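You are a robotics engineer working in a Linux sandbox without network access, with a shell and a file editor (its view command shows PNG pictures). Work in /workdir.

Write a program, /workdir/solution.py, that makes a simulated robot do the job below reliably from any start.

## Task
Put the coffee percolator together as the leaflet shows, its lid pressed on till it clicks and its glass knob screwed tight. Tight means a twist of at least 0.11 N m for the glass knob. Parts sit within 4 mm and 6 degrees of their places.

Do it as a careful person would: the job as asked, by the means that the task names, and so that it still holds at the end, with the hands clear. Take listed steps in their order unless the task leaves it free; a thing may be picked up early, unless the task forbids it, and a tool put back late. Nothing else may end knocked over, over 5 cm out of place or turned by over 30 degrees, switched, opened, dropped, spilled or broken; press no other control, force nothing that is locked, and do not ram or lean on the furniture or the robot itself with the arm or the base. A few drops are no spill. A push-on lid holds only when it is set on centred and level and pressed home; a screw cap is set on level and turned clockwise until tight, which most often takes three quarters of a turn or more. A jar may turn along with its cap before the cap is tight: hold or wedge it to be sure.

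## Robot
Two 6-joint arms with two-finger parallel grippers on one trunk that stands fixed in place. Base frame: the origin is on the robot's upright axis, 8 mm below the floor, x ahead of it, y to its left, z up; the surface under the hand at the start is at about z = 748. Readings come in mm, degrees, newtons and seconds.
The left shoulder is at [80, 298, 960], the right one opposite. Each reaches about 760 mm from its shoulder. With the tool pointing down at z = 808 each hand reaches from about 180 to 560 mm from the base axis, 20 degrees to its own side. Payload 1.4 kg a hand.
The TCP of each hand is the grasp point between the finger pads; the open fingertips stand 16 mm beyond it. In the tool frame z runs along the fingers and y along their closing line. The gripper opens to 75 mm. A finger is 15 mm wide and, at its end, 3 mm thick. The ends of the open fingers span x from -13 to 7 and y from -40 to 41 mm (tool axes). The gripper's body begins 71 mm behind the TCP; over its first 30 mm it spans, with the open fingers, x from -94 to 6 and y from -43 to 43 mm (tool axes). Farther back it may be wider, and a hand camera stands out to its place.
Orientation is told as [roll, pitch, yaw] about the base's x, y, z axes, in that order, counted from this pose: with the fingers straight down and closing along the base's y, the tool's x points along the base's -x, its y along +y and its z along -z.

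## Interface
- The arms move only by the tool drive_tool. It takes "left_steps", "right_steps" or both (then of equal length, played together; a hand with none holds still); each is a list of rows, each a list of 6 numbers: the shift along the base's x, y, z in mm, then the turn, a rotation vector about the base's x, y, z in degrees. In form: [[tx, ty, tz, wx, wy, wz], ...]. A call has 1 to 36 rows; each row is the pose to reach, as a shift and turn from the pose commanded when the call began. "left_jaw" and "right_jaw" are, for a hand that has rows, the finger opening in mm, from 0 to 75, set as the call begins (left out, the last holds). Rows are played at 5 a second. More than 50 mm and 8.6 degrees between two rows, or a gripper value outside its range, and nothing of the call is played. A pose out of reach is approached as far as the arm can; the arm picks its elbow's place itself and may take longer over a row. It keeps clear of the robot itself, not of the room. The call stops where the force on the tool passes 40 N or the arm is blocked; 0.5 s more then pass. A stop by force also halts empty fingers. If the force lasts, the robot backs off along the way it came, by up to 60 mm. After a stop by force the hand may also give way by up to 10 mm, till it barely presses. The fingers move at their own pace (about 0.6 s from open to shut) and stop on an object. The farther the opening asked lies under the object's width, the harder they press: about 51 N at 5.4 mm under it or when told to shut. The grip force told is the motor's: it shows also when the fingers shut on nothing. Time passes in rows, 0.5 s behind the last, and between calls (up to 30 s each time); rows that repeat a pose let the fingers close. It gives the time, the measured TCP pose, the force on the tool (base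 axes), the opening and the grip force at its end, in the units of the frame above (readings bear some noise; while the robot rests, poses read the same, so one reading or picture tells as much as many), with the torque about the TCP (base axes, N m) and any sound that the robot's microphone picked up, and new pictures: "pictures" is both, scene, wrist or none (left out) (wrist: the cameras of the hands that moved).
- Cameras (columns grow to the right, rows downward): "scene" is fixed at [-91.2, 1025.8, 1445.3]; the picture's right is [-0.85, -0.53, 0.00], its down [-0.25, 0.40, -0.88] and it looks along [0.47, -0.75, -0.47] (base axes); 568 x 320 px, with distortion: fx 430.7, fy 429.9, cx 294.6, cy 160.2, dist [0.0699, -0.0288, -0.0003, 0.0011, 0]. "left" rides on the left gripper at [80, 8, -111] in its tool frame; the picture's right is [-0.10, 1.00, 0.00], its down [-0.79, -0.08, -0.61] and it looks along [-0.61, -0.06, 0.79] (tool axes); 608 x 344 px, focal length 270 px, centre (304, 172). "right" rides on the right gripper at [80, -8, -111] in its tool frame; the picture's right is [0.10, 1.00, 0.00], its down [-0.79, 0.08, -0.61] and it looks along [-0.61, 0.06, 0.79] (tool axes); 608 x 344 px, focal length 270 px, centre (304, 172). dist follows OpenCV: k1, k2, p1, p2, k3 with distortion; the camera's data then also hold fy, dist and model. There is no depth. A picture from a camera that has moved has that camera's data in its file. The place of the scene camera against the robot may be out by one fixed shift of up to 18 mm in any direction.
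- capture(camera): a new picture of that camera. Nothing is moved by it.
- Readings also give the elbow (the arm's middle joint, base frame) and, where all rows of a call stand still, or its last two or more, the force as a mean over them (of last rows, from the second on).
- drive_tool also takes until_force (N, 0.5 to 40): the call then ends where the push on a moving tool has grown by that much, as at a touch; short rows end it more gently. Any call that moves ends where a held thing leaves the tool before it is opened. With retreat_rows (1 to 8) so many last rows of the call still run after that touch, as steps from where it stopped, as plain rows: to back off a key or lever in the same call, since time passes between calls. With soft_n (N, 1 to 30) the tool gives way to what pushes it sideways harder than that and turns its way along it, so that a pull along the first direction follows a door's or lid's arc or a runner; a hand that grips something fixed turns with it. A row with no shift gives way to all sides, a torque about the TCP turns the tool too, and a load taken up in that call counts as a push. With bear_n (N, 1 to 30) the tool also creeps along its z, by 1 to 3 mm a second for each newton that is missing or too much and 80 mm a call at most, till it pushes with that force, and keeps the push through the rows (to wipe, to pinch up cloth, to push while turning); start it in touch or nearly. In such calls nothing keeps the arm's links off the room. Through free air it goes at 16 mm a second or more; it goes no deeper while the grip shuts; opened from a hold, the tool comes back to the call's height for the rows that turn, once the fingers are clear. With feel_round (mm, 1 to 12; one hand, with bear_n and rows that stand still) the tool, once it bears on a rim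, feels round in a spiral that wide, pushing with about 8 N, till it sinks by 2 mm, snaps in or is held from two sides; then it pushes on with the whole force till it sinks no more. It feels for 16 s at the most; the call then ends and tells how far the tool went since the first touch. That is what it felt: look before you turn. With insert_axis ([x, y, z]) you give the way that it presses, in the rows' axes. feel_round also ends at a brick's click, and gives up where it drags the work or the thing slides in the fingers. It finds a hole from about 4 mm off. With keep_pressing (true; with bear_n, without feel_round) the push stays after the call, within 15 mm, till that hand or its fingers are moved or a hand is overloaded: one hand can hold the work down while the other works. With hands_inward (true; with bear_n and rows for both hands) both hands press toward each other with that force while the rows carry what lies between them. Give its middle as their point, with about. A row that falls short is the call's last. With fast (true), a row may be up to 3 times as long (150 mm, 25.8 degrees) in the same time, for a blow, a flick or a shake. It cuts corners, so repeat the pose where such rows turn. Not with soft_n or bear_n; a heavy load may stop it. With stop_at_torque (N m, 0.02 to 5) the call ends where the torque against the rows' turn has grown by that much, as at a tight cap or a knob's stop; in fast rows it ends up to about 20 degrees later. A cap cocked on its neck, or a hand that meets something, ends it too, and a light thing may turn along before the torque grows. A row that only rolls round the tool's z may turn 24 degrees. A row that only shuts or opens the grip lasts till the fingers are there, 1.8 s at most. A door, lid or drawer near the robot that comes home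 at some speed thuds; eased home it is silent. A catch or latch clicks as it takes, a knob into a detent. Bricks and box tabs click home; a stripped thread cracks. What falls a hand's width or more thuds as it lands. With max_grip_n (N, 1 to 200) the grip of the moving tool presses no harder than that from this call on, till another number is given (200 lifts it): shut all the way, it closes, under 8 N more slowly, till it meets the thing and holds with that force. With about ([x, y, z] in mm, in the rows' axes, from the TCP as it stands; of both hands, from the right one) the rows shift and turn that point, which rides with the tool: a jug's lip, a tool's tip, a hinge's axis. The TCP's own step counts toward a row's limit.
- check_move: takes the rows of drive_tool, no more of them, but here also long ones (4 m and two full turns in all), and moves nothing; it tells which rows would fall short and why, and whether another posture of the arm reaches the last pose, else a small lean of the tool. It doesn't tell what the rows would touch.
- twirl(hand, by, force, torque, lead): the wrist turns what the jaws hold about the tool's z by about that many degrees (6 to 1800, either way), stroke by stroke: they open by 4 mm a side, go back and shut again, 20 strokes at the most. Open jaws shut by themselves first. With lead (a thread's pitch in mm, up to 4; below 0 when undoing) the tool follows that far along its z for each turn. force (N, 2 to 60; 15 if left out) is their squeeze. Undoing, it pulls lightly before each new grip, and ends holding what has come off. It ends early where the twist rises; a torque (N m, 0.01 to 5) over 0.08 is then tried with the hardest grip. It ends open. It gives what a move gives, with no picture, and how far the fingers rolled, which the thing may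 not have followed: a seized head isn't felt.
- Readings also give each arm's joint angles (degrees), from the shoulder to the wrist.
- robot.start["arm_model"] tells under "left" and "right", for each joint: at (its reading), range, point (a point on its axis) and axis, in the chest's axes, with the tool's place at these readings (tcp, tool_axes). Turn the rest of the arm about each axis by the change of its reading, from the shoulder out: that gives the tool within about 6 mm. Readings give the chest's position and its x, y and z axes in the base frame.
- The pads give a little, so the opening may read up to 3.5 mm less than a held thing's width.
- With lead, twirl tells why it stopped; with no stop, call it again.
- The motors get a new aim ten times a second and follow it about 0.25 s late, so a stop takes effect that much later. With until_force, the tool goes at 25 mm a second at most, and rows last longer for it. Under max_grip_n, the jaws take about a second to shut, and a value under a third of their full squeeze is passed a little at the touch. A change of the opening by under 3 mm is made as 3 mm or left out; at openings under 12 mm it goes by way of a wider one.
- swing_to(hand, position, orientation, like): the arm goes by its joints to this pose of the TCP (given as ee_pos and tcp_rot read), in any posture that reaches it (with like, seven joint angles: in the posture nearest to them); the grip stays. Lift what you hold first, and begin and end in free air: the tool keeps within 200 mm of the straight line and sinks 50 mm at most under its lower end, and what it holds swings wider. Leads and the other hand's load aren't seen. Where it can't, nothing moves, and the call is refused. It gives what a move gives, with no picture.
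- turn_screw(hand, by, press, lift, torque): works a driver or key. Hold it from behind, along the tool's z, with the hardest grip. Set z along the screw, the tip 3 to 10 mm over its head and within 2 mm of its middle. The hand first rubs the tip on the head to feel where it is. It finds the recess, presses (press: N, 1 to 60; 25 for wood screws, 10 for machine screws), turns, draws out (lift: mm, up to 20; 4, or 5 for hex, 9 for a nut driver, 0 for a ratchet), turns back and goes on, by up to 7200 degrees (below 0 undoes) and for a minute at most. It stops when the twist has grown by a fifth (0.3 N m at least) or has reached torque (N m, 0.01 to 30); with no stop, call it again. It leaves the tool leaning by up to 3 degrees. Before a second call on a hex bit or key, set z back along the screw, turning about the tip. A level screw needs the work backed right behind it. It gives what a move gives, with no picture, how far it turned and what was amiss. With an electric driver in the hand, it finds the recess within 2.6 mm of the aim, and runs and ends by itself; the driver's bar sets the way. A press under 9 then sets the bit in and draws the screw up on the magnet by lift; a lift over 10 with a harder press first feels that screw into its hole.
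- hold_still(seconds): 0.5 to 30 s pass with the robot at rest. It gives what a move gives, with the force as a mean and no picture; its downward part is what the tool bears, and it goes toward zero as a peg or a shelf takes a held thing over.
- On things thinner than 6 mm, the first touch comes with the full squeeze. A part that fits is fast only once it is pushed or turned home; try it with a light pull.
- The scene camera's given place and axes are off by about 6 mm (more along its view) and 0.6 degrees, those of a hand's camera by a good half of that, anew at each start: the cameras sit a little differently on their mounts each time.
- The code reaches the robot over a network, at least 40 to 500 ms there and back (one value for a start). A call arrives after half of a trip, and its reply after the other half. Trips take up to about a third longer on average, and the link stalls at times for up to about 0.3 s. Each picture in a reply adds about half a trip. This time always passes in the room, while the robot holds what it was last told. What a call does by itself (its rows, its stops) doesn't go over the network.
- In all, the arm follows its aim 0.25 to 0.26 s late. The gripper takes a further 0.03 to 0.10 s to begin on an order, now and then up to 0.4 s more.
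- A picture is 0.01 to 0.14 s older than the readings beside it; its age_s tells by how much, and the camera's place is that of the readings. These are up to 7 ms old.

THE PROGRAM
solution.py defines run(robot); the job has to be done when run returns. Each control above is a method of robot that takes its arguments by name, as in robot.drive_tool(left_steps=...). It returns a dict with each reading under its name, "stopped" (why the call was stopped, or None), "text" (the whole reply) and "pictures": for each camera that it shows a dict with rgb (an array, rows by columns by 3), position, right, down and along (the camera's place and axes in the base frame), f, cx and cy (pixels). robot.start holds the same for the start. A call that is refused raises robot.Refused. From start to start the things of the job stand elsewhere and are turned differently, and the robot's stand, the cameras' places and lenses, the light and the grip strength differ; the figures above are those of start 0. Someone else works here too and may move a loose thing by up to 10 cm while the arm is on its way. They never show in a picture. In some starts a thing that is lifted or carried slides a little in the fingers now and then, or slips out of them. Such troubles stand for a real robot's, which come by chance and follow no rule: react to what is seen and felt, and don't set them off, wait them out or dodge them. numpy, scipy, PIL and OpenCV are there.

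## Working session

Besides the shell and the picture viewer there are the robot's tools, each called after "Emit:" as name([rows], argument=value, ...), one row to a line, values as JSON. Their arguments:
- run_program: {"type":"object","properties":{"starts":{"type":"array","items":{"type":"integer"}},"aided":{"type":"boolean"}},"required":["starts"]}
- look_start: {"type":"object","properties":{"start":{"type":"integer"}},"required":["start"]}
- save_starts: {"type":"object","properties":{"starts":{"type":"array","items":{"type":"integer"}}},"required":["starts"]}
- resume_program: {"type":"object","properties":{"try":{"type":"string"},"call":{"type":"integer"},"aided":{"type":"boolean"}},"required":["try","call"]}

Start 0 reads:
clock: 0.0
left_ee_pos: [293.1, 270.3, 1016.1]
left_tcp_rot: [0.6, -0.8, -0.1]
left_ft_force: [0.4, -0.7, 0.1]
left_wrist_torque: [0.02, -0.03, -0.02]
left_opening: 75.1
left_grasp_force: 0.0
left_joint angles: [6.5, 1.3, 0.0, 95.0, 83.0, 90.7, 6.4]
left_elbow: [86.1, 297.1, 1224.1]
right_ee_pos: [398.3, -306.3, 883.0]
right_tcp_rot: [-1.2, -0.6, 0.3]
right_ft_force: [-0.4, 0.5, 0.6]
right_wrist_torque: [0.02, -0.03, 0.01]
right_opening: 75.1
right_grasp_force: 0.1
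right_joint angles: [-0.4, 26.6, 0.0, 93.8, 59.0, 91.2, -0.7]
right_elbow: [198.3, -300.9, 1196.1]
chest position: [0.2, 0.1, 960.0]
chest axes: [[1.0, 0.0, 0.0], [0.0, 1.0, 0.0], [0.0, 0.0, 1.0]]
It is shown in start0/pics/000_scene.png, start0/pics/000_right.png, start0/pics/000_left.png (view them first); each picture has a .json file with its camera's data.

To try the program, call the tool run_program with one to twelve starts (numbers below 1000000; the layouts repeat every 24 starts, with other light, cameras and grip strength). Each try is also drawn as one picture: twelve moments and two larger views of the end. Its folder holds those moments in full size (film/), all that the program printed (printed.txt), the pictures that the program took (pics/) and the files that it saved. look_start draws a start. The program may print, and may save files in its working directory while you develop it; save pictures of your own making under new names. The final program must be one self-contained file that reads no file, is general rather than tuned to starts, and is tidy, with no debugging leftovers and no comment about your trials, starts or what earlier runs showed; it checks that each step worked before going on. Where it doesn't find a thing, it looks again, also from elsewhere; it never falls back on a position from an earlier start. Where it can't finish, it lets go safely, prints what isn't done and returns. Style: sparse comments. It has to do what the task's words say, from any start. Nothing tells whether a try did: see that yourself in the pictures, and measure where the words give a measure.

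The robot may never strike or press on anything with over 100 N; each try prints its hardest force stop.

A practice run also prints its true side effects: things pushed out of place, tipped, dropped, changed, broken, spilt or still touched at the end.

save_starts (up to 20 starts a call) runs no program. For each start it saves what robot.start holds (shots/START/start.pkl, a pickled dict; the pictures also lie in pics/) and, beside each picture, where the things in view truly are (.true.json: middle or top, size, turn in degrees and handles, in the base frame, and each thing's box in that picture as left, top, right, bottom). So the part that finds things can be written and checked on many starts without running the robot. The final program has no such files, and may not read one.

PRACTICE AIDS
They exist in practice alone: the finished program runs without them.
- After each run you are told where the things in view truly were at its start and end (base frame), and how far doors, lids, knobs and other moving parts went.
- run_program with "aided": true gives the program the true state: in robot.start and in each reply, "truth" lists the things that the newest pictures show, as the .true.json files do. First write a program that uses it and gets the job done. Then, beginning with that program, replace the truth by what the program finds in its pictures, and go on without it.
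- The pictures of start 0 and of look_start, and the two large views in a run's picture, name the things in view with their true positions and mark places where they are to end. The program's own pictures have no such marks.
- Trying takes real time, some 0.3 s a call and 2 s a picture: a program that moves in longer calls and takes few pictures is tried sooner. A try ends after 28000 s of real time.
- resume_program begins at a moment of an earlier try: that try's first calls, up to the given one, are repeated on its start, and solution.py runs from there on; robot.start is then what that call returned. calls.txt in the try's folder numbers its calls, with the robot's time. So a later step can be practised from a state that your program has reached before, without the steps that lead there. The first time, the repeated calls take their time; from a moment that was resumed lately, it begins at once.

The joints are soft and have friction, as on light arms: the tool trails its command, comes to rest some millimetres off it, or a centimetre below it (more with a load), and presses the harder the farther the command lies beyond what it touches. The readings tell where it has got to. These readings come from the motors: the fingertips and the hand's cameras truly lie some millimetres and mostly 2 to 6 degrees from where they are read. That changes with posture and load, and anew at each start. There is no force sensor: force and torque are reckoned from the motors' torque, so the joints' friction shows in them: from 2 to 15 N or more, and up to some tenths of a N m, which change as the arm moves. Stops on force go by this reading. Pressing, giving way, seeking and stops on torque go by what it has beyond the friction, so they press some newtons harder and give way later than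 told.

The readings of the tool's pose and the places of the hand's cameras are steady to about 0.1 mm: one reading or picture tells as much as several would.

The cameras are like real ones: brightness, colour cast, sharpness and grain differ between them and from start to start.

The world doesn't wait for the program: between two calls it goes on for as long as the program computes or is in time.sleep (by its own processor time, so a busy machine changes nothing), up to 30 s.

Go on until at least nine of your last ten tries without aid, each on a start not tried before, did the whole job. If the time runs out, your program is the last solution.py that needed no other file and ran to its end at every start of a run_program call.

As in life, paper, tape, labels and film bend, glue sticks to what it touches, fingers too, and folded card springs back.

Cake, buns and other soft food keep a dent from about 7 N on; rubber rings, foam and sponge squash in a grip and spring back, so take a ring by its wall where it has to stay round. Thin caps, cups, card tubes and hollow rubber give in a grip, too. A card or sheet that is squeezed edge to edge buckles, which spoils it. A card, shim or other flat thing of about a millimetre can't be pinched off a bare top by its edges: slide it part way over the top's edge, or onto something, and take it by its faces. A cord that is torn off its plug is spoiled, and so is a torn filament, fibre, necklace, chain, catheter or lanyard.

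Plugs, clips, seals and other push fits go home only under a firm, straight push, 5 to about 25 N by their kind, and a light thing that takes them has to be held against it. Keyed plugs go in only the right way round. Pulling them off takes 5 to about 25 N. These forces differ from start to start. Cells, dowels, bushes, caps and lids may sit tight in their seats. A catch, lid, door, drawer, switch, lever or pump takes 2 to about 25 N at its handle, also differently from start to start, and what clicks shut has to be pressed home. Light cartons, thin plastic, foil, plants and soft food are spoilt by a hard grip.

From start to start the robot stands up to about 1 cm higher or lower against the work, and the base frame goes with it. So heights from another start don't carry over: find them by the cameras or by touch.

```bash
cd /workdir; ls -laR . | head -50; for f in start0/pics/*.json; do echo $f; cat $f; echo; done; nproc; free -g
```

```text
.:
total 16
drwxr-xr-x  4 agent agent 4096 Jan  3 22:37 .
drwxr-xr-x 22 root  root  4096 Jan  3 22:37 ..
drwxr-xr-x  2 agent agent 4096 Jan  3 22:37 pics
drwxr-xr-x  3 agent agent 4096 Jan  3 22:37 start0

./pics:
total 8
drwxr-xr-x 2 agent agent 4096 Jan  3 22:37 .
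drwxr-xr-x 4 agent agent 4096 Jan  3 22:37 ..

./start0:
total 12
drwxr-xr-x 3 agent agent 4096 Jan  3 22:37 .
drwxr-xr-x 4 agent agent 4096 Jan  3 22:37 ..
drwxr-xr-x 2 agent agent 4096 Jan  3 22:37 pics

./start0/pics:
total 908
drwxr-xr-x 2 agent agent   4096 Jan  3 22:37 .
drwxr-xr-x 3 agent agent   4096 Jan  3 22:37 ..
-rw-r--r-- 1 agent agent    197 Jan  1  1970 000_left.json
-rw-r--r-- 1 agent agent 310416 Jan  1  1970 000_left.png
-rw-r--r-- 1 agent agent    196 Jan  1  1970 000_right.json
-rw-r--r-- 1 agent agent 322488 Jan  1  1970 000_right.png
-rw-r--r-- 1 agent agent    277 Jan  1  1970 000_scene.json
-rw-r--r-- 1 agent agent 271303 Jan  1  1970 000_scene.png
start0/pics/000_left.json
{"position": [212.3, 275.8, 1125.6], "right": [0.1001, 0.9949, 0.0124], "down": [0.7792, -0.0862, 0.6208], "along": [0.6187, -0.0525, -0.7839], "f": 270.5, "cx": 304.0, "cy": 172.0, "age_s": 0.041}
start0/pics/000_right.json
{"position": [317.4, -311.5, 992.0], "right": [-0.1017, 0.9946, -0.0214], "down": [0.7807, 0.0931, 0.6179], "along": [0.6165, 0.0462, -0.786], "f": 270.5, "cx": 304.0, "cy": 172.0, "age_s": 0.025}
start0/pics/000_scene.json
{"position": [-91.2, 1025.8, 1445.3], "right": [-0.8457, -0.5337, 0.0], "down": [-0.2523, 0.3998, -0.8812], "along": [0.4703, -0.7453, -0.4727], "f": 430.7, "cx": 294.6, "cy": 160.2, "fy": 429.9, "dist": [0.0699, -0.0288, -0.0003, 0.0011, 0], "model": "radial", "age_s": 0.032}
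2
               total        used        free      shared  buff/cache   available
Mem:               3           0           3           0           0           3
Swap:              0           0           0
```

View /workdir/start0/pics/000_scene.png

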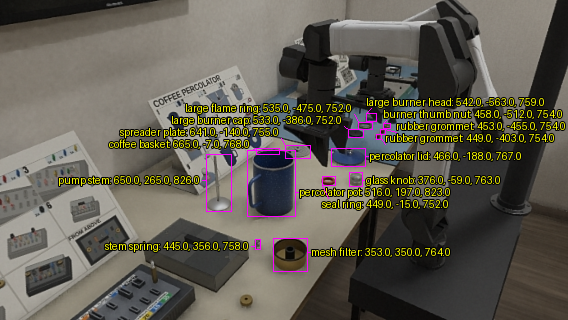

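View /workdir/start0/pics/000_right.png

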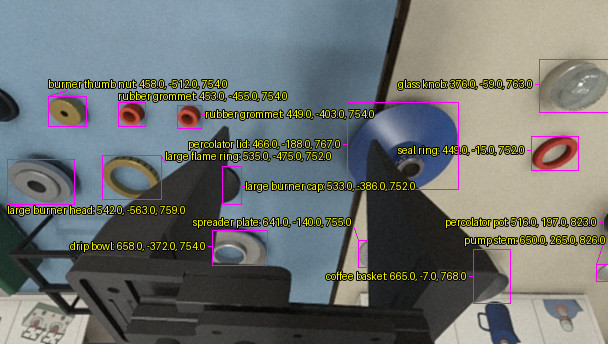

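View /workdir/start0/pics/000_left.png

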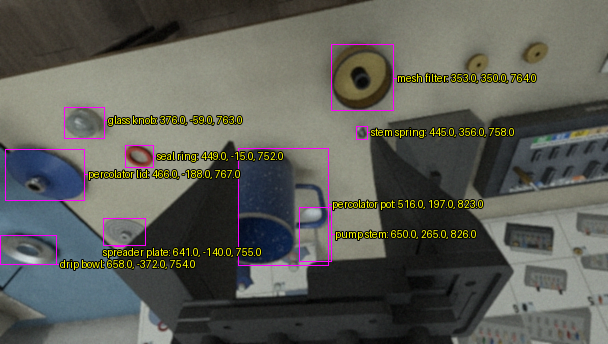

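Emit:
save_starts(starts=[0,1,2,3,4,5,6,7,8,9,10,11,12,13,14,15,16,17,18,19])

```text
shots/0: start.pkl, pics/000_scene.true.json, pics/000_right.true.json, pics/000_left.true.json
shots/1: start.pkl, pics/000_scene.true.json, pics/000_right.true.json, pics/000_left.true.json
shots/2: start.pkl, pics/000_scene.true.json, pics/000_right.true.json, pics/000_left.true.json
shots/3: start.pkl, pics/000_scene.true.json, pics/000_right.true.json, pics/000_left.true.json
shots/4: start.pkl, pics/000_scene.true.json, pics/000_right.true.json, pics/000_left.true.json
shots/5: start.pkl, pics/000_scene.true.json, pics/000_right.true.json, pics/000_left.true.json
shots/6: start.pkl, pics/000_scene.true.json, pics/000_right.true.json, pics/000_left.true.json
shots/7: start.pkl, pics/000_scene.true.json, pics/000_right.true.json, pics/000_left.true.json
shots/8: start.pkl, pics/000_scene.true.json, pics/000_right.true.json, pics/000_left.true.json
shots/9: start.pkl, pics/000_scene.true.json, pics/000_right.true.json, pics/000_left.true.json
shots/10: start.pkl, pics/000_scene.true.json, pics/000_right.true.json, pics/000_left.true.json
shots/11: start.pkl, pics/000_scene.true.json, pics/000_right.true.json, pics/000_left.true.json
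shots/12: start.pkl, pics/000_scene.true.json, pics/000_right.true.json, pics/000_left.true.json
shots/13: start.pkl, pics/000_scene.true.json, pics/000_right.true.json, pics/000_left.true.json
shots/14: start.pkl, pics/000_scene.true.json, pics/000_right.true.json, pics/000_left.true.json
shots/15: start.pkl, pics/000_scene.true.json, pics/000_right.true.json, pics/000_left.true.json
shots/16: start.pkl, pics/000_scene.true.json, pics/000_right.true.json, pics/000_left.true.json
shots/17: start.pkl, pics/000_scene.true.json, pics/000_right.true.json, pics/000_left.true.json
shots/18: start.pkl, pics/000_scene.true.json, pics/000_right.true.json, pics/000_left.true.json
shots/19: start.pkl, pics/000_scene.true.json, pics/000_right.true.json, pics/000_left.true.json
```

Emit:
save_starts(starts=[20,21,22,23])

```text
shots/20: start.pkl, pics/000_scene.true.json, pics/000_right.true.json, pics/000_left.true.json
shots/21: start.pkl, pics/000_scene.true.json, pics/000_right.true.json, pics/000_left.true.json
shots/22: start.pkl, pics/000_scene.true.json, pics/000_right.true.json, pics/000_left.true.json
shots/23: start.pkl, pics/000_scene.true.json, pics/000_right.true.json, pics/000_left.true.json
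```

```bash
cd /workdir; ls -R shots/0; cat shots/0/pics/000_scene.true.json; echo; python3 -c "
import pickle
d=pickle.load(open('shots/0/start.pkl','rb'))
for k,v in d.items():
    if k=='pictures':
        for c,p in v.items():
            print(c,{kk:(vv if kk!='rgb' else vv.shape) for kk,vv in p.items()})
    else: print(k,':',v)
"; python3 -c "import cv2,scipy,numpy,sys;print(cv2.__version__,scipy.__version__,numpy.__version__,sys.version)"; pip list 2>/dev/null
```

```text
shots/0:
pics
start.pkl

shots/0/pics:
000_left.json
000_left.png
000_left.true.json
000_right.json
000_right.png
000_right.true.json
000_scene.json
000_scene.png
000_scene.true.json
{"time_s": 0.0, "things": [{"name": "percolator pot", "centre": [516.0, 197.0, 823.0], "size": [186.0, 112.0, 150.0], "yaw": 87.0, "tilt": 0, "foot_top_z": [748.0, 898.0], "box": [247, 150, 295, 216]}, {"name": "pump stem", "centre": [650.0, 265.0, 826.0], "size": [68.0, 68.0, 157.0], "yaw": -135.0, "tilt": 0, "foot_top_z": [748.0, 905.0], "box": [206, 154, 231, 211]}, {"name": "stem spring", "centre": [445.0, 356.0, 758.0], "size": [15.0, 15.0, 20.0], "yaw": 36.0, "tilt": 0, "foot_top_z": [748.0, 768.0], "box": [255, 239, 260, 249]}, {"name": "coffee basket", "centre": [665.0, -7.0, 768.0], "size": [90.0, 90.0, 40.0], "yaw": 87.0, "tilt": 0, "foot_top_z": [748.0, 788.0], "box": [256, 148, 279, 154]}, {"name": "mesh filter", "centre": [353.0, 350.0, 764.0], "size": [79.0, 79.0, 33.0], "yaw": -1.0, "tilt": 0, "foot_top_z": [748.0, 781.0], "box": [273, 238, 307, 271]}, {"name": "spreader plate", "centre": [641.0, -140.0, 755.0], "size": [92.0, 92.0, 14.0], "yaw": 65.0, "tilt": 0, "foot_top_z": [748.0, 762.0], "box": [285, 145, 310, 158]}, {"name": "seal ring", "centre": [449.0, -15.0, 752.0], "size": [42.0, 42.0, 8.0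], "yaw": -97.0, "tilt": 0, "foot_top_z": [748.0, 756.0], "box": [322, 176, 335, 185]}, {"name": "percolator lid", "centre": [466.0, -188.0, 767.0], "size": [114.0, 114.0, 38.0], "yaw": 129.0, "tilt": 0, "foot_top_z": [748.0, 786.0], "box": [331, 148, 365, 166]}, {"name": "glass knob", "centre": [376.0, -59.0, 763.0], "size": [41.0, 41.0, 31.0], "yaw": -144.0, "tilt": 0, "foot_top_z": [748.0, 779.0], "box": [349, 172, 362, 186]}, {"name": "rubber grommet", "centre": [449.0, -403.0, 754.0], "size": [18.0, 18.0, 13.0], "yaw": -86.0, "tilt": 0, "foot_top_z": [748.0, 761.0], "box": [376, 134, 381, 139]}, {"name": "rubber grommet", "centre": [453.0, -455.0, 754.0], "size": [18.0, 18.0, 13.0], "yaw": -86.0, "tilt": 0, "foot_top_z": [748.0, 761.0], "box": [380, 129, 385, 134]}, {"name": "large burner cap", "centre": [533.0, -386.0, 752.0], "size": [58.0, 58.0, 8.0], "yaw": -86.0, "tilt": 0, "foot_top_z": [748.0, 756.0], "box": [348, 129, 363, 137]}, {"name": "burner thumb nut", "centre": [458.0, -512.0, 754.0], "size": [26.0, 26.0, 12.0], "yaw": -86.0, "tilt": 0, "foot_top_z": [748.0, 760.0], "box": [383, 123, 390, 128]}, {"name": "large flame ring", "centre": [535.0, -475.0, 752.0], "size": [56.0, 56.0, 9.0], "yaw": -86.0, "tilt": 0, "foot_top_z": [748.0, 757.0], "box": [358, 122, 372, 129]}, {"name": "drip bowl", "centre": [658.0, -372.0, 754.0], "size": [104.0, 104.0, 12.0], "yaw": -86.0, "tilt": 0, "foot_top_z": [748.0, 760.0]}, {"name": "large burner head", "centre": [542.0, -563.0, 759.0], "size": [56.0, 56.0, 22.0], "yaw": -86.0, "tilt": 0, "foot_top_z": [748.0, 770.0], "box": [366, 113, 376, 121]}]}
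stopped : None
text : clock: 0.0
left_ee_pos: [293.1, 270.3, 1016.1]
left_tcp_rot: [0.6, -0.8, -0.1]
left_ft_force: [0.4, -0.7, 0.1]
left_wrist_torque: [0.02, -0.03, -0.02]
left_opening: 75.1
left_grasp_force: 0.0
left_joint angles: [6.5, 1.3, 0.0, 95.0, 83.0, 90.7, 6.4]
left_elbow: [86.1, 297.1, 1224.1]
right_ee_pos: [398.3, -306.3, 883.0]
right_tcp_rot: [-1.2, -0.6, 0.3]
right_ft_force: [-0.4, 0.5, 0.6]
right_wrist_torque: [0.02, -0.03, 0.01]
right_opening: 75.1
right_grasp_force: 0.1
right_joint angles: [-0.4, 26.6, 0.0, 93.8, 59.0, 91.2, -0.7]
right_elbow: [198.3, -300.9, 1196.1]
chest position: [0.2, 0.1, 960.0]
chest axes: [[1.0, 0.0, 0.0], [0.0, 1.0, 0.0], [0.0, 0.0, 1.0]]
clock : 0.0
left_ee_pos : [293.1, 270.3, 1016.1]
left_tcp_rot : [0.6, -0.8, -0.1]
left_ft_force : [0.4, -0.7, 0.1]
left_wrist_torque : [0.02, -0.03, -0.02]
left_opening : 75.1
left_grasp_force : 0.0
left_joint angles : [6.5, 1.3, 0.0, 95.0, 83.0, 90.7, 6.4]
left_elbow : [86.1, 297.1, 1224.1]
right_ee_pos : [398.3, -306.3, 883.0]
right_tcp_rot : [-1.2, -0.6, 0.3]
right_ft_force : [-0.4, 0.5, 0.6]
right_wrist_torque : [0.02, -0.03, 0.01]
right_opening : 75.1
right_grasp_force : 0.1
right_joint angles : [-0.4, 26.6, 0.0, 93.8, 59.0, 91.2, -0.7]
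right_elbow : [198.3, -300.9, 1196.1]
chest position : [0.2, 0.1, 960.0]
chest axes : [[1.0, 0.0, 0.0], [0.0, 1.0, 0.0], [0.0, 0.0, 1.0]]
scene {'position': array([ -91.2, 1025.8, 1445.3]), 'right': array([-0.8457, -0.5337,  0.    ]), 'down': array([-0.2523,  0.3998, -0.8812]), 'along': array([ 0.4703, -0.7453, -0.4727]), 'f': 430.7, 'cx': 294.6, 'cy': 160.2, 'fy': 429.9, 'dist': array([ 0.0699, -0.0288, -0.0003,  0.0011,  0.    ]), 'model': 'radial', 'age_s': 0.032, 'rgb': (320, 568, 3)}
right {'position': array([ 317.4, -311.5,  992. ]), 'right': array([-0.1017,  0.9946, -0.0214]), 'down': array([0.7807, 0.0931, 0.6179]), 'along': array([ 0.6165,  0.0462, -0.786 ]), 'f': 270.5, 'cx': 304.0, 'cy': 172.0, 'age_s': 0.025, 'rgb': (344, 608, 3)}
left {'position': array([ 212.3,  275.8, 1125.6]), 'right': array([0.1001, 0.9949, 0.0124]), 'down': array([ 0.7792, -0.0862,  0.6208]), 'along': array([ 0.6187, -0.0525, -0.7839]), 'f': 270.5, 'cx': 304.0, 'cy': 172.0, 'age_s': 0.041, 'rgb': (344, 608, 3)}
arm_model : {'left': {'at': [6.53, 1.26, 0.0, 95.0, 83.05, 90.66, 6.39], 'range': [[-148.0, 173.0], [-88.0, 118.0], [0.0, 0.0], [2.0, 175.0], [-88.0, 88.0], [2.0, 178.0], [-118.0, 118.0]], 'point': [[60.0, 300.0, -40.9], [79.9, 297.7, 0.0], [79.9, 297.7, 0.0], [85.6, 297.0, 263.9], [334.1, 268.6, 296.9], [374.2, 264.0, 223.3], [335.5, 268.9, 187.6]], 'axis': [[0.0, 0.0, -1.0], [0.1137, 0.9935, 0.0], [0.0, 0.0, 0.0], [0.1137, 0.9935, 0.0], [0.1137, 0.9935, 0.0], [0.9934, -0.1137, 0.012], [-0.0133, -0.0101, 0.9999]], 'slides': [False, False, False, False, False, False, False], 'tcp': [293.2, 270.3, 56.0], 'tool_axes': [[-0.9999, 0.0025, -0.0132], [0.0023, 0.9999, 0.0101], [0.0133, 0.0101, -0.9999]]}, 'right': {'at': [-0.37, 26.58, 0.0, 93.85, 58.97, 91.23, -0.66], 'range': [[-148.0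, 173.0], [-88.0, 118.0], [0.0, 0.0], [2.0, 175.0], [-88.0, 88.0], [2.0, 178.0], [-118.0, 118.0]], 'point': [[60.0, -300.0, -40.9], [80.0, -300.1, 0.0], [80.0, -300.1, 0.0], [198.1, -300.9, 236.1], [439.8, -302.4, 163.8], [480.0, -302.7, 90.2], [440.9, -303.2, 54.5]], 'axis': [[0.0, 0.0, 1.0], [0.0064, 1.0, 0.0], [0.0, 0.0, 0.0], [0.0064, 1.0, 0.0], [0.0064, 1.0, 0.0], [-0.9999, 0.0064, -0.0106], [0.0104, -0.0216, -0.9997]], 'slides': [False, False, False, False, False, False, False], 'tcp': [398.3, -306.3, -76.9], 'tool_axes': [[-0.9999, -0.005, -0.0103], [-0.0048, 0.9998, -0.0216], [0.0104, -0.0216, -0.9997]]}}
4.12.0 1.16.1 2.3.5 3.13.15 (main, Aug  5 2026, 12:25:43) [GCC 15.3.0]
```

```bash
cd /workdir; cat > tab.py <<'E'
import json,pickle,numpy as np
names=['percolator pot','pump stem','stem spring','coffee basket','mesh filter','spreader plate','seal ring','percolator lid','glass knob']
for s in range(24):
    T={}
    other=set()
    for c in ['scene','left','right']:
        for t in json.load(open(f'shots/{s}/pics/000_{c}.true.json'))['things']:
            T.setdefault(t['name'],{})[tuple(t['centre'])]=t
    d=pickle.load(open(f'shots/{s}/start.pkl','rb'))
    print('==',s,d['left_ee_pos'],d['right_ee_pos'],d['scene']['position'],d['scene']['along'],d['scene']['rgb'].shape,d['left']['rgb'].shape,d['left']['f'],d['scene']['f'])
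    for n in names:
        for t in T.get(n,{}).values():
            print('   ',n,t['centre'],t['size'],t['yaw'],t['tilt'],t['foot_top_z'],{k:v for k,v in t.items() if k not in('name','centre','size','yaw','tilt','foot_top_z','box')})
    print('   others',[n for n in T if n not in names])
E
python3 tab.py | cut -c1-260 | head -150
```

```text
Traceback (most recent call last):
  File "/workdir/tab.py", line 10, in <module>
    print('==',s,d['left_ee_pos'],d['right_ee_pos'],d['scene']['position'],d['scene']['along'],d['scene']['rgb'].shape,d['left']['rgb'].shape,d['left']['f'],d['scene']['f'])
                                                    ~^^^^^^^^^
KeyError: 'scene'
```

```bash
cd /workdir; python3 -c "
import cv2,numpy as np
for k in range(2):
    ims=[cv2.imread(f'shots/{s}/pics/000_scene.png') for s in range(12*k,12*k+12)]
    ims=[cv2.resize(i,(568,320)) for i in ims]
    cv2.imwrite(f'pics/scenes{k}.png',np.vstack([np.hstack(ims[3*r:3*r+3]) for r in range(4)]))
"
```

```text
(no output)
```

View /workdir/pics/scenes0.png

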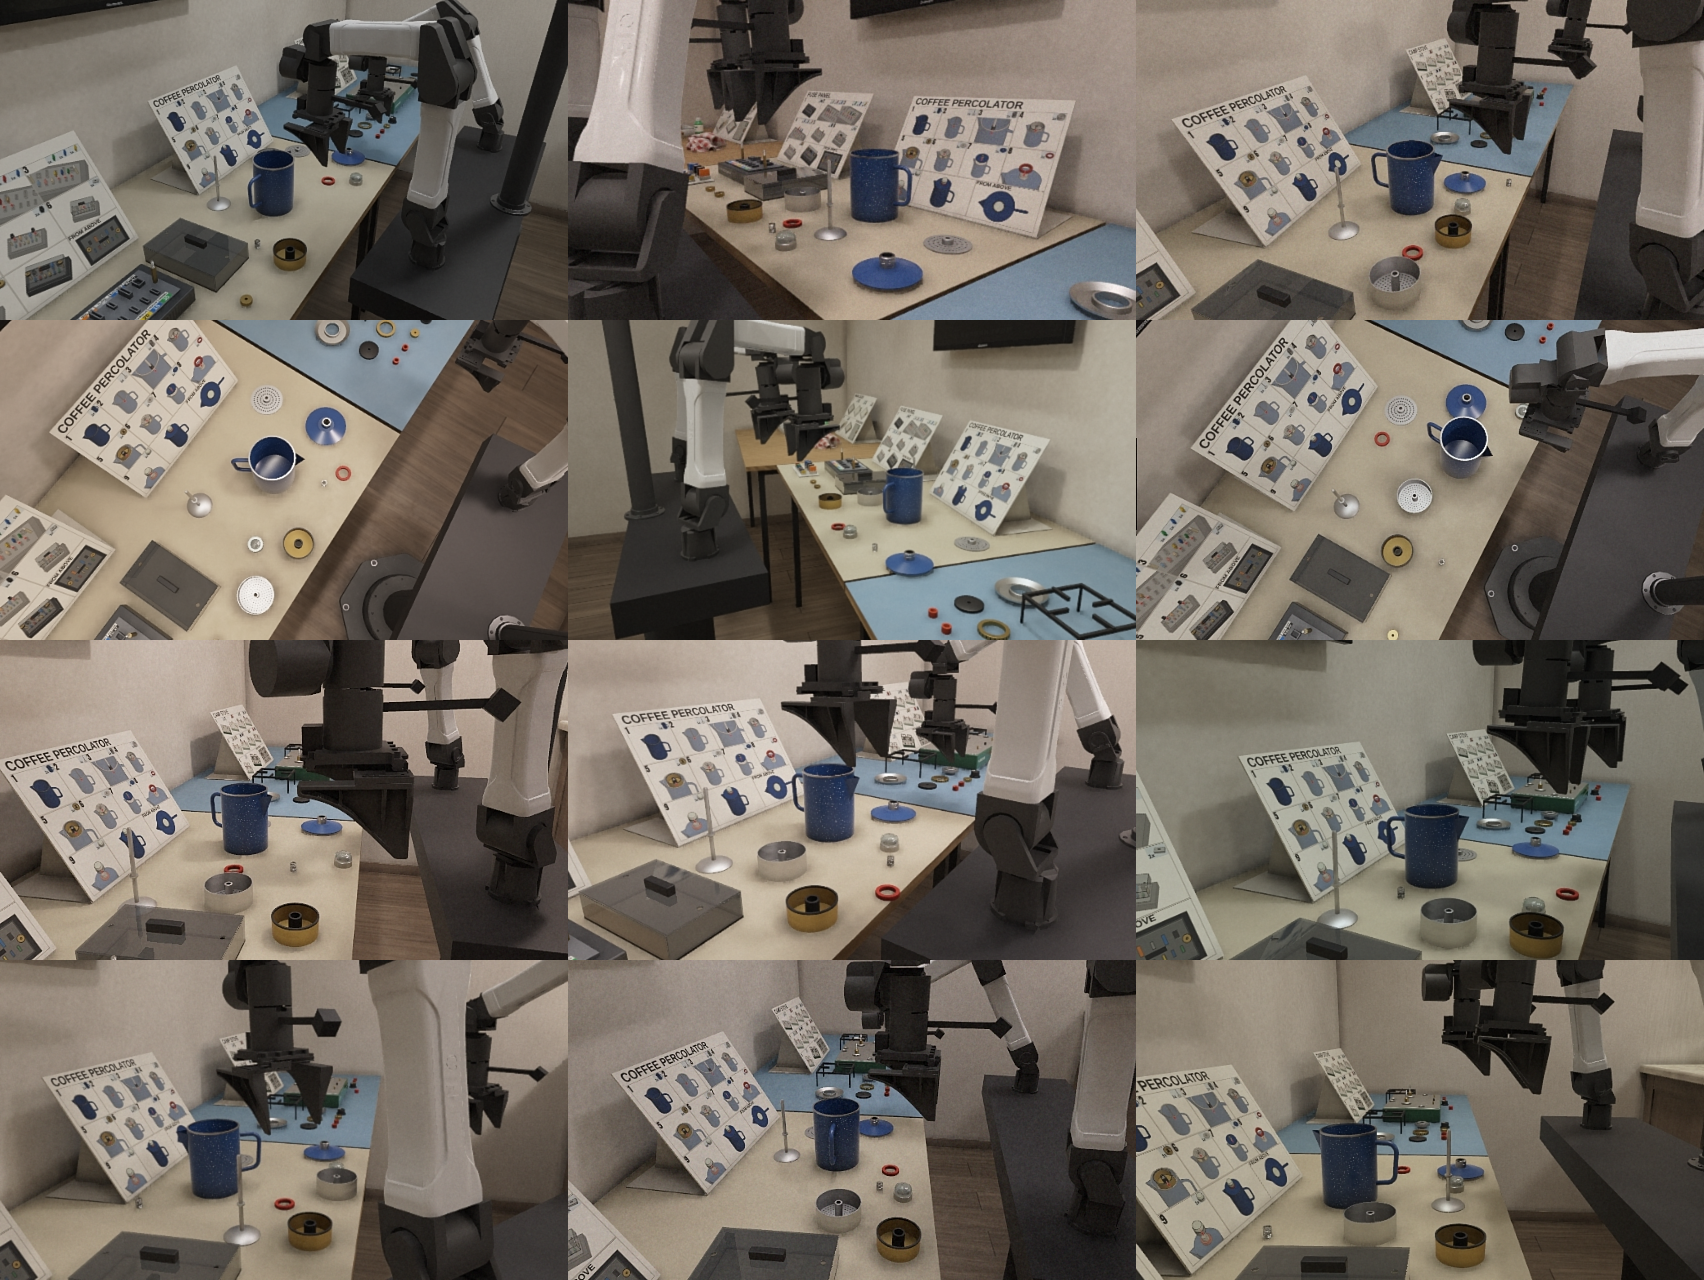

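```bash
cd /workdir; cat > tab.py <<'E'
import json,pickle,numpy as np
names=['percolator pot','pump stem','stem spring','coffee basket','mesh filter','spreader plate','seal ring','percolator lid','glass knob']
sizes={}
for s in range(24):
    T={}
    for c in ['scene','left','right']:
        for t in json.load(open(f'shots/{s}/pics/000_{c}.true.json'))['things']:
            T[t['name']]=t
    d=pickle.load(open(f'shots/{s}/start.pkl','rb'))
    P=d['pictures']
    print(s,'z',T['percolator pot']['foot_top_z'][0],'yaw',T['percolator pot']['yaw'],' '.join(f"{n.split()[-1]}({T[n]['centre'][0]:.0f},{T[n]['centre'][1]:.0f})" if n in T else n.split()[-1]+'?' for n in names))
    print('      ',np.round(d['left_ee_pos']),np.round(d['right_ee_pos']),P['scene']['position'].round(),P['scene']['rgb'].shape,P['left']['rgb'].shape,P['left']['f'],P['right']['f'],P['scene']['f'])
    for n in names:
        if n in T: sizes.setdefault(n,set()).add((tuple(T[n]['size']),T[n]['tilt']))
for n in sizes: print(n,sizes[n])
E
python3 tab.py
```

```text
0 z 748.0 yaw 87.0 pot(516,197) stem(650,265) spring(445,356) basket(665,-7) filter(353,350) plate(641,-140) ring(449,-15) lid(466,-188) knob(376,-59)
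       [ 293.  270. 1016.] [ 398. -306.  883.] [ -91. 1026. 1445.] (320, 568, 3) (344, 608, 3) 270.5 270.5 430.7
1 z 746.0 yaw -77.0 pot(616,92) stem(465,58) spring(374,140) basket(509,265) filter(362,267) plate(620,-122) ring(428,157) lid(442,-160) knob(363,51)
       [ 317.  234. 1014.] [ 269.  -42. 1016.] [  36. -676. 1072.] (320, 568, 3) (344, 608, 3) 270.5 270.5 430.7
2 z 745.0 yaw 9.0 pot(585,31) stem(652,197) spring(384,-170) basket(452,301) filter(424,112) plate(636,-101) ring(474,201) lid(492,-122) knob(446,6)
       [ 299.  150. 1013.] [ 273. -446. 1013.] [ 156.  734. 1232.] (320, 568, 3) (344, 608, 3) 270.5 270.5 375.7
3 z 744.0 yaw 28.0 pot(621,-90) stem(741,76) spring(478,-138) basket(490,202) filter(459,39) plate(739,-279) ring(446,-191) lid(553,-288) knob(556,94)
       [ 282.  435. 1010.] [ 244. -488. 1009.] [ 402.  159. 1887.] (320, 568, 3) (344, 608, 3) 270.5 270.5 430.7
4 z 750.0 yaw -154.0 pot(650,-44) stem(778,105) spring(477,-219) basket(633,148) filter(494,170) plate(732,-283) ring(447,-30) lid(514,-330) knob(455,-102)
       [ 259.   90. 1018.] [ 289. -170. 1018.] [   39. -1156.  1230.] (320, 568, 3) (344, 608, 3) 270.5 270.5 430.7
5 z 743.0 yaw -8.0 pot(495,-147) stem(703,98) spring(417,129) basket(547,7) filter(528,150) plate(693,-213) ring(702,-111) lid(534,-307) knob(378,-344)
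       [ 280.  429. 1010.] [ 275. -187. 1011.] [ 383.  234. 1803.] (320, 568, 3) (344, 608, 3) 270.5 270.5 411.0
6 z 747.0 yaw -19.0 pot(573,-56) stem(678,258) spring(421,62) basket(517,212) filter(378,289) plate? ring(548,88) lid(388,-205) knob(316,11)
       [ 241.  487. 1013.] [ 268.  -59. 1016.] [ 281.  919. 1172.] (320, 568, 3) (344, 608, 3) 270.5 270.5 430.7
7 z 746.0 yaw 4.0 pot(559,49) stem(628,299) spring(349,106) basket(505,238) filter(357,322) plate(638,-91) ring(298,199) lid(483,-127) knob(391,41)
       [ 278.  288. 1014.] [ 399. -307.  883.] [ -35.  737. 1137.] (320, 568, 3) (344, 608, 3) 270.5 270.5 430.7
8 z 735.0 yaw 8.0 pot(609,73) stem(650,308) spring(603,181) basket(465,257) filter(336,222) plate(610,-95) ring(328,19) lid(450,-207) knob(363,131)
       [ 294.  263. 1003.] [ 267.  -40. 1004.] [ 175.  842. 1083.] (320, 568, 3) (344, 608, 3) 270.5 270.5 430.7
9 z 742.0 yaw -111.0 pot(718,206) stem(510,266) spring(734,386) basket(552,8) filter(430,171) plate(851,104) ring(563,138) lid(751,-116) knob(627,-55)
       [ 326.  277. 1010.] [ 399. -299.  883.] [-140.  572. 1165.] (320, 568, 3) (344, 608, 3) 270.5 270.5 430.7
10 z 744.0 yaw 99.0 pot(534,40) stem(670,37) spring(409,131) basket(472,245) filter(346,296) plate(629,-115) ring(397,51) lid(479,-168) knob(355,146)
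       [ 308.  253. 1012.] [ 398. -304.  883.] [ 290.  831. 1242.] (320, 568, 3) (344, 608, 3) 270.5 270.5 377.7
11 z 736.0 yaw 171.0 pot(593,-104) stem(403,-86) spring(703,70) basket(533,46) filter(379,105) plate(667,-264) ring(523,-293) lid(377,-282) knob(390,-175)
       [ 272.   50. 1007.] [ 327. -220. 1006.] [ 399.  734. 1078.] (320, 568, 3) (344, 608, 3) 270.5 270.5 430.7
12 z 745.0 yaw -94.0 pot(521,-94) stem(650,-156) spring(382,-129) basket(570,77) filter(392,159) plate(574,-345) ring(384,-10) lid(406,-370) knob(374,-194)
       [ 259.   76. 1014.] [ 296. -156. 1012.] [  28. -804. 1274.] (320, 568, 3) (344, 608, 3) 270.5 270.5 380.0
13 z 747.0 yaw -33.0 pot(598,10) stem(630,184) spring(331,75) basket(473,221) filter(325,323) plate(609,-161) ring(335,-37) lid(435,-192) knob(440,23)
       [ 321.  235. 1016.] [ 284. -430. 1012.] [ 132. -892. 1112.] (320, 568, 3) (344, 608, 3) 270.5 270.5 430.7
14 z 748.0 yaw -146.0 pot(703,-53) stem(680,235) spring(498,44) basket(598,107) filter(480,252) plate(721,-235) ring(473,-49) lid(490,-183) knob(457,150)
       [ 249.  480. 1014.] [ 276. -444. 1014.] [ 380. -852. 1331.] (320, 568, 3) (344, 608, 3) 270.5 270.5 430.7
15 z 745.0 yaw -138.0 pot(555,-18) stem(606,227) spring(299,60) basket(489,154) filter(338,233) plate(608,-197) ring(389,12) lid(431,-219) knob(350,-111)
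       [ 306.  140. 1013.] [ 258.  -98. 1013.] [ -14.  703. 1112.] (320, 568, 3) (344, 608, 3) 270.5 270.5 406.1
16 z 750.0 yaw 176.0 pot(674,57) stem(667,280) spring(439,132) basket(552,206) filter(423,226) plate(784,-154) ring(467,-105) lid(594,-112) knob(488,71)
       [ 285.  179. 1017.] [ 279. -432. 1015.] [ -66.  577. 1168.] (320, 568, 3) (344, 608, 3) 270.5 270.5 401.5
17 z 733.0 yaw -5.0 pot(521,-120) stem(691,-115) spring(501,-275) basket(664,63) filter(464,145) plate(680,-276) ring(364,-104) lid(398,-269) knob(542,-222)
       [ 266.   69. 1004.] [ 312. -240. 1002.] [  -53. -1090.  1233.] (320, 568, 3) (344, 608, 3) 270.5 270.5 430.7
18 z 741.0 yaw -73.0 pot(432,30) stem(627,-61) spring(465,177) basket(676,119) filter(556,184) plate(513,-251) ring(598,-164) lid(363,-173) knob(314,-67)
       [ 281.  181. 1009.] [ 271. -447. 1006.] [ 322. 1111. 1307.] (320, 568, 3) (344, 608, 3) 270.5 270.5 430.7
19 z 741.0 yaw 180.0 pot(587,-112) stem(677,120) spring(420,-110) basket(560,24) filter(418,164) plate(656,-300) ring(355,-274) lid(467,-273) knob(417,-38)
       [ 282.  425. 1007.] [ 284. -174. 1009.] [ -64. -609. 1255.] (320, 568, 3) (344, 608, 3) 270.5 270.5 362.8
20 z 744.0 yaw -14.0 pot(691,-93) stem(715,56) spring(501,-142) basket(558,67) filter(435,67) plate(694,-269) ring(402,-152) lid(492,-340) knob(561,-215)
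       [ 287.  422. 1011.] [ 279. -184. 1012.] [ -111. -1002.  1398.] (320, 568, 3) (344, 608, 3) 270.5 270.5 430.7
21 z 732.0 yaw -89.0 pot(430,-136) stem(551,56) spring(588,-86) basket(434,93) filter(275,85) plate(477,-326) ring(593,-215) lid(315,-349) knob(287,-197)
       [ 269.   59. 1002.] [ 300. -257.  999.] [ 180. -906. 1213.] (320, 568, 3) (344, 608, 3) 270.5 270.5 430.7
22 z 732.0 yaw -99.0 pot(539,24) stem(627,335) spring(452,193) basket(491,292) filter(353,323) plate(544,-148) ring(538,186) lid(364,-94) knob(390,68)
       [324. 231. 999.] [ 267.  -33. 1000.] [  96. -675. 1112.] (320, 568, 3) (344, 608, 3) 270.5 270.5 427.2
23 z 744.0 yaw 170.0 pot(517,-96) stem(649,38) spring(672,-246) basket(529,78) filter(386,163) plate(554,-238) ring(379,7) lid(377,-277) knob(369,-121)
       [ 260.   74. 1015.] [ 281. -176. 1012.] [  15. -734. 1185.] (320, 568, 3) (344, 608, 3) 270.5 270.5 377.7
percolator pot {((186.0, 112.0, 150.0), 0)}
pump stem {((68.0, 68.0, 157.0), 0)}
stem spring {((15.0, 15.0, 20.0), 0)}
coffee basket {((90.0, 90.0, 40.0), 0)}
mesh filter {((79.0, 79.0, 33.0), 0)}
spreader plate {((92.0, 92.0, 14.0), 0)}
seal ring {((42.0, 42.0, 8.0), 0)}
percolator lid {((114.0, 114.0, 38.0), 0)}
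glass knob {((41.0, 41.0, 31.0), 0)}
```

Emit:
look_start(start=1)

```text
clock: 0.0
left_ee_pos: [317.4, 234.3, 1014.5]
left_tcp_rot: [-1.0, -0.3, -0.2]
left_ft_force: [-0.6, -0.3, 0.5]
left_wrist_torque: [0.0, 0.03, -0.01]
left_opening: 74.9
left_grasp_force: 0.0
left_joint angles: [11.8, 7.9, 0.0, 88.2, 83.3, 89.0, 11.5]
left_elbow: [115.0, 287.9, 1221.0]
right_ee_pos: [269.0, -42.0, 1015.7]
right_tcp_rot: [0.4, -0.7, 1.3]
right_ft_force: [-0.1, -0.1, 0.9]
right_wrist_torque: [0.0, -0.02, 0.0]
right_opening: 74.9
right_grasp_force: 0.0
right_joint angles: [45.7, 20.2, 0.0, 72.4, 86.6, 90.2, 44.4]
right_elbow: [137.9, -220.1, 1207.8]
chest position: [-0.1, -0.1, 960.1]
chest axes: [[1.0, 0.0, 0.0], [0.0, 1.0, 0.0], [0.0, 0.0, 1.0]]
pictures: runs/003_start1/pics/000_scene.png, runs/003_start1/pics/000_right.png, runs/003_start1/pics/000_left.png
```

```bash
cd /workdir; python3 -c "
import cv2,numpy as np
i=cv2.imread('shots/1/pics/000_scene.png')[85:245,315:520]
a=cv2.resize(i,None,fx=5,fy=5,interpolation=cv2.INTER_CUBIC)
i=cv2.imread('shots/7/pics/000_scene.png')[50:210,35:240]
b=cv2.resize(i,None,fx=5,fy=5,interpolation=cv2.INTER_CUBIC)
cv2.imwrite('pics/leaf.png',np.hstack([a,b]))
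"
```

```text
(no output)
```

View /workdir/pics/leaf.png

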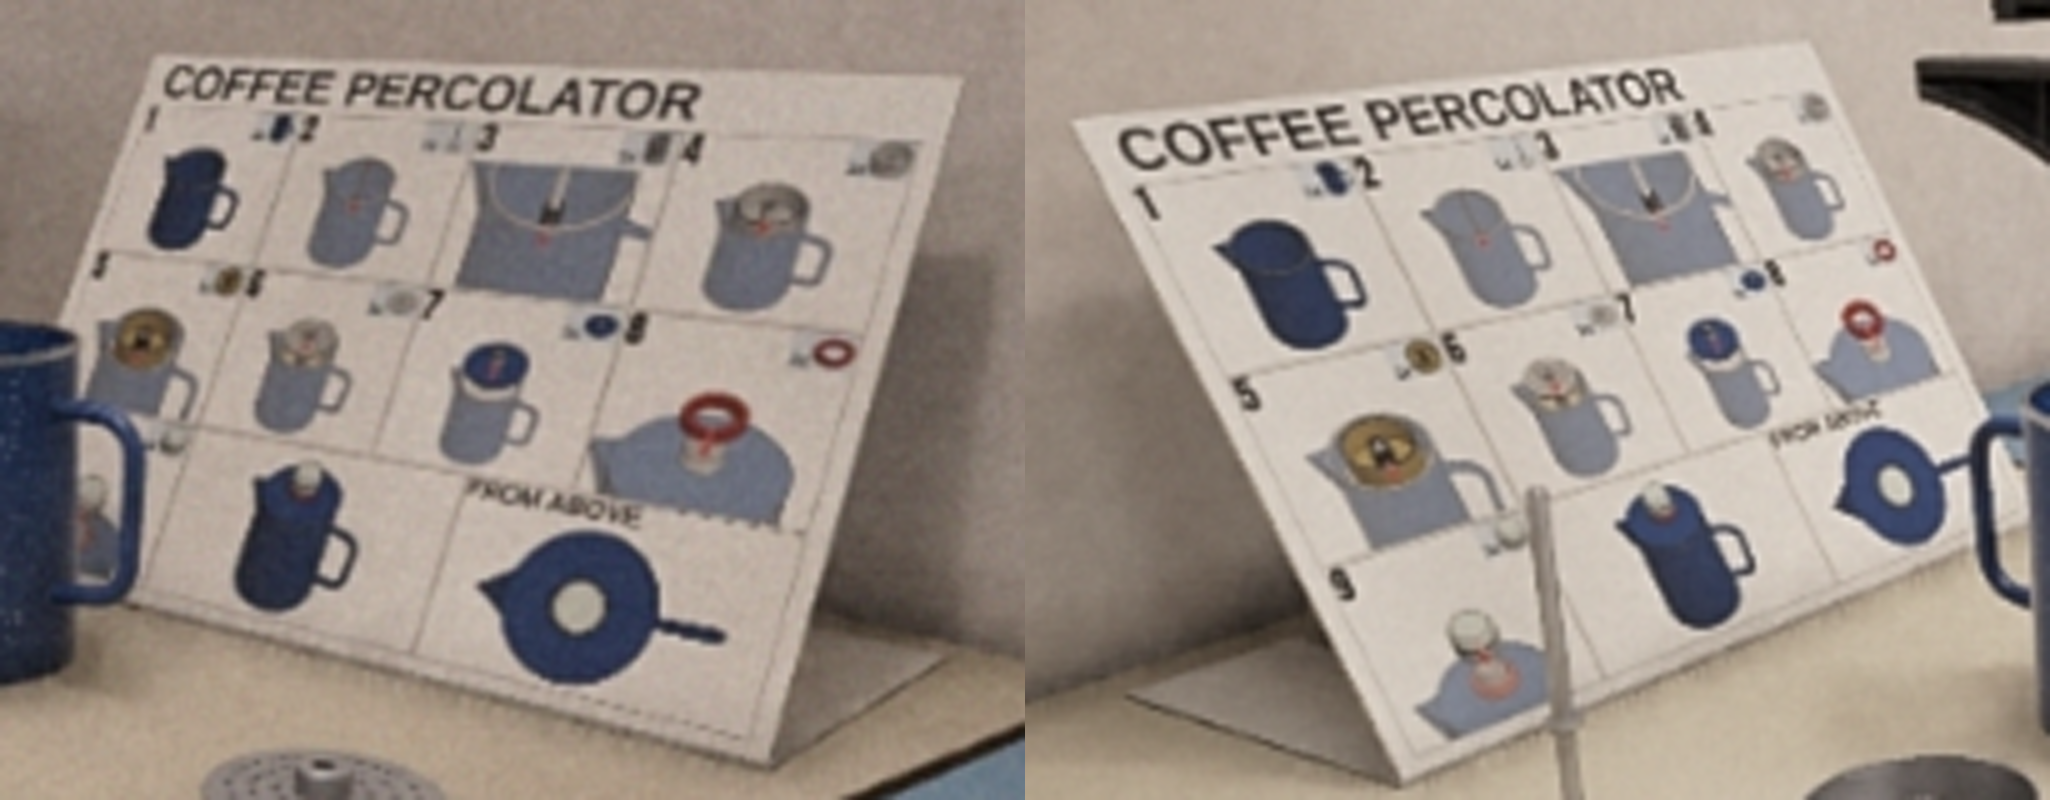

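View /workdir/runs/003_start1/pics/000_scene.png

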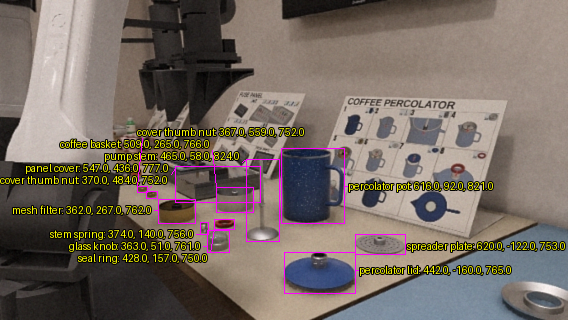

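```bash
cd /workdir; python3 -c "
import cv2,numpy as np
ims=[cv2.imread(f'shots/{s}/pics/000_{c}.png') for s in [1,2,4,8,9,21] for c in ['left','right']]
cv2.imwrite(f'pics/wr.png',np.vstack([np.hstack(ims[3*r:3*r+3]) for r in range(4)]))
"; ls runs/003_start1 runs/003_start1/pics; which gcc g++ cc; python3 -c "import torch" ; python3 -c "import sklearn"; python3 -c "import mujoco"; python3 -c "import numba"; python3 -c "import matplotlib"; python3 -c "import numpy; numpy.show_config()" | grep -i -E "name|version|found" | head -20; lscpu | grep -E "Model name|Flags" | cut -c1-1500
```

```text
runs/003_start1:
pics

runs/003_start1/pics:
000_left.json
000_left.png
000_right.json
000_right.png
000_scene.json
000_scene.png
      "name": "gcc",
      "version": "14.2.1",
      "name": "cython",
      "version": "3.2.1",
      "name": "gcc",
      "version": "14.2.1",
      "name": "scipy-openblas",
      "found": true,
      "version": "0.3.30",
      "name": "scipy-openblas",
      "found": true,
      "version": "0.3.30",
    "version": "3.13"
    "found": [
    "not found": [which: no gcc in (/usr/local/sbin:/usr/local/bin:/usr/sbin:/usr/bin:/sbin:/bin)
which: no g++ in (/usr/local/sbin:/usr/local/bin:/usr/sbin:/usr/bin:/sbin:/bin)
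which: no cc in (/usr/local/sbin:/usr/local/bin:/usr/sbin:/usr/bin:/sbin:/bin)
Traceback (most recent call last):
  File "<string>", line 1, in <module>
    import torch
ModuleNotFoundError: No module named 'torch'
Traceback (most recent call last):
  File "<string>", line 1, in <module>
    import sklearn
ModuleNotFoundError: No module named 'sklearn'
Traceback (most recent call last):
  File "<string>", line 1, in <module>
    import numba
ModuleNotFoundError: No module named 'numba'
Traceback (most recent call last):
  File "<string>", line 1, in <module>
    import matplotlib
ModuleNotFoundError: No module named 'matplotlib'
numpy/__config__.py:155: UserWarning: Install `pyyaml` for better output
  warnings.warn("Install `pyyaml` for better output", stacklevel=1)
bash: lscpu: command not found
```

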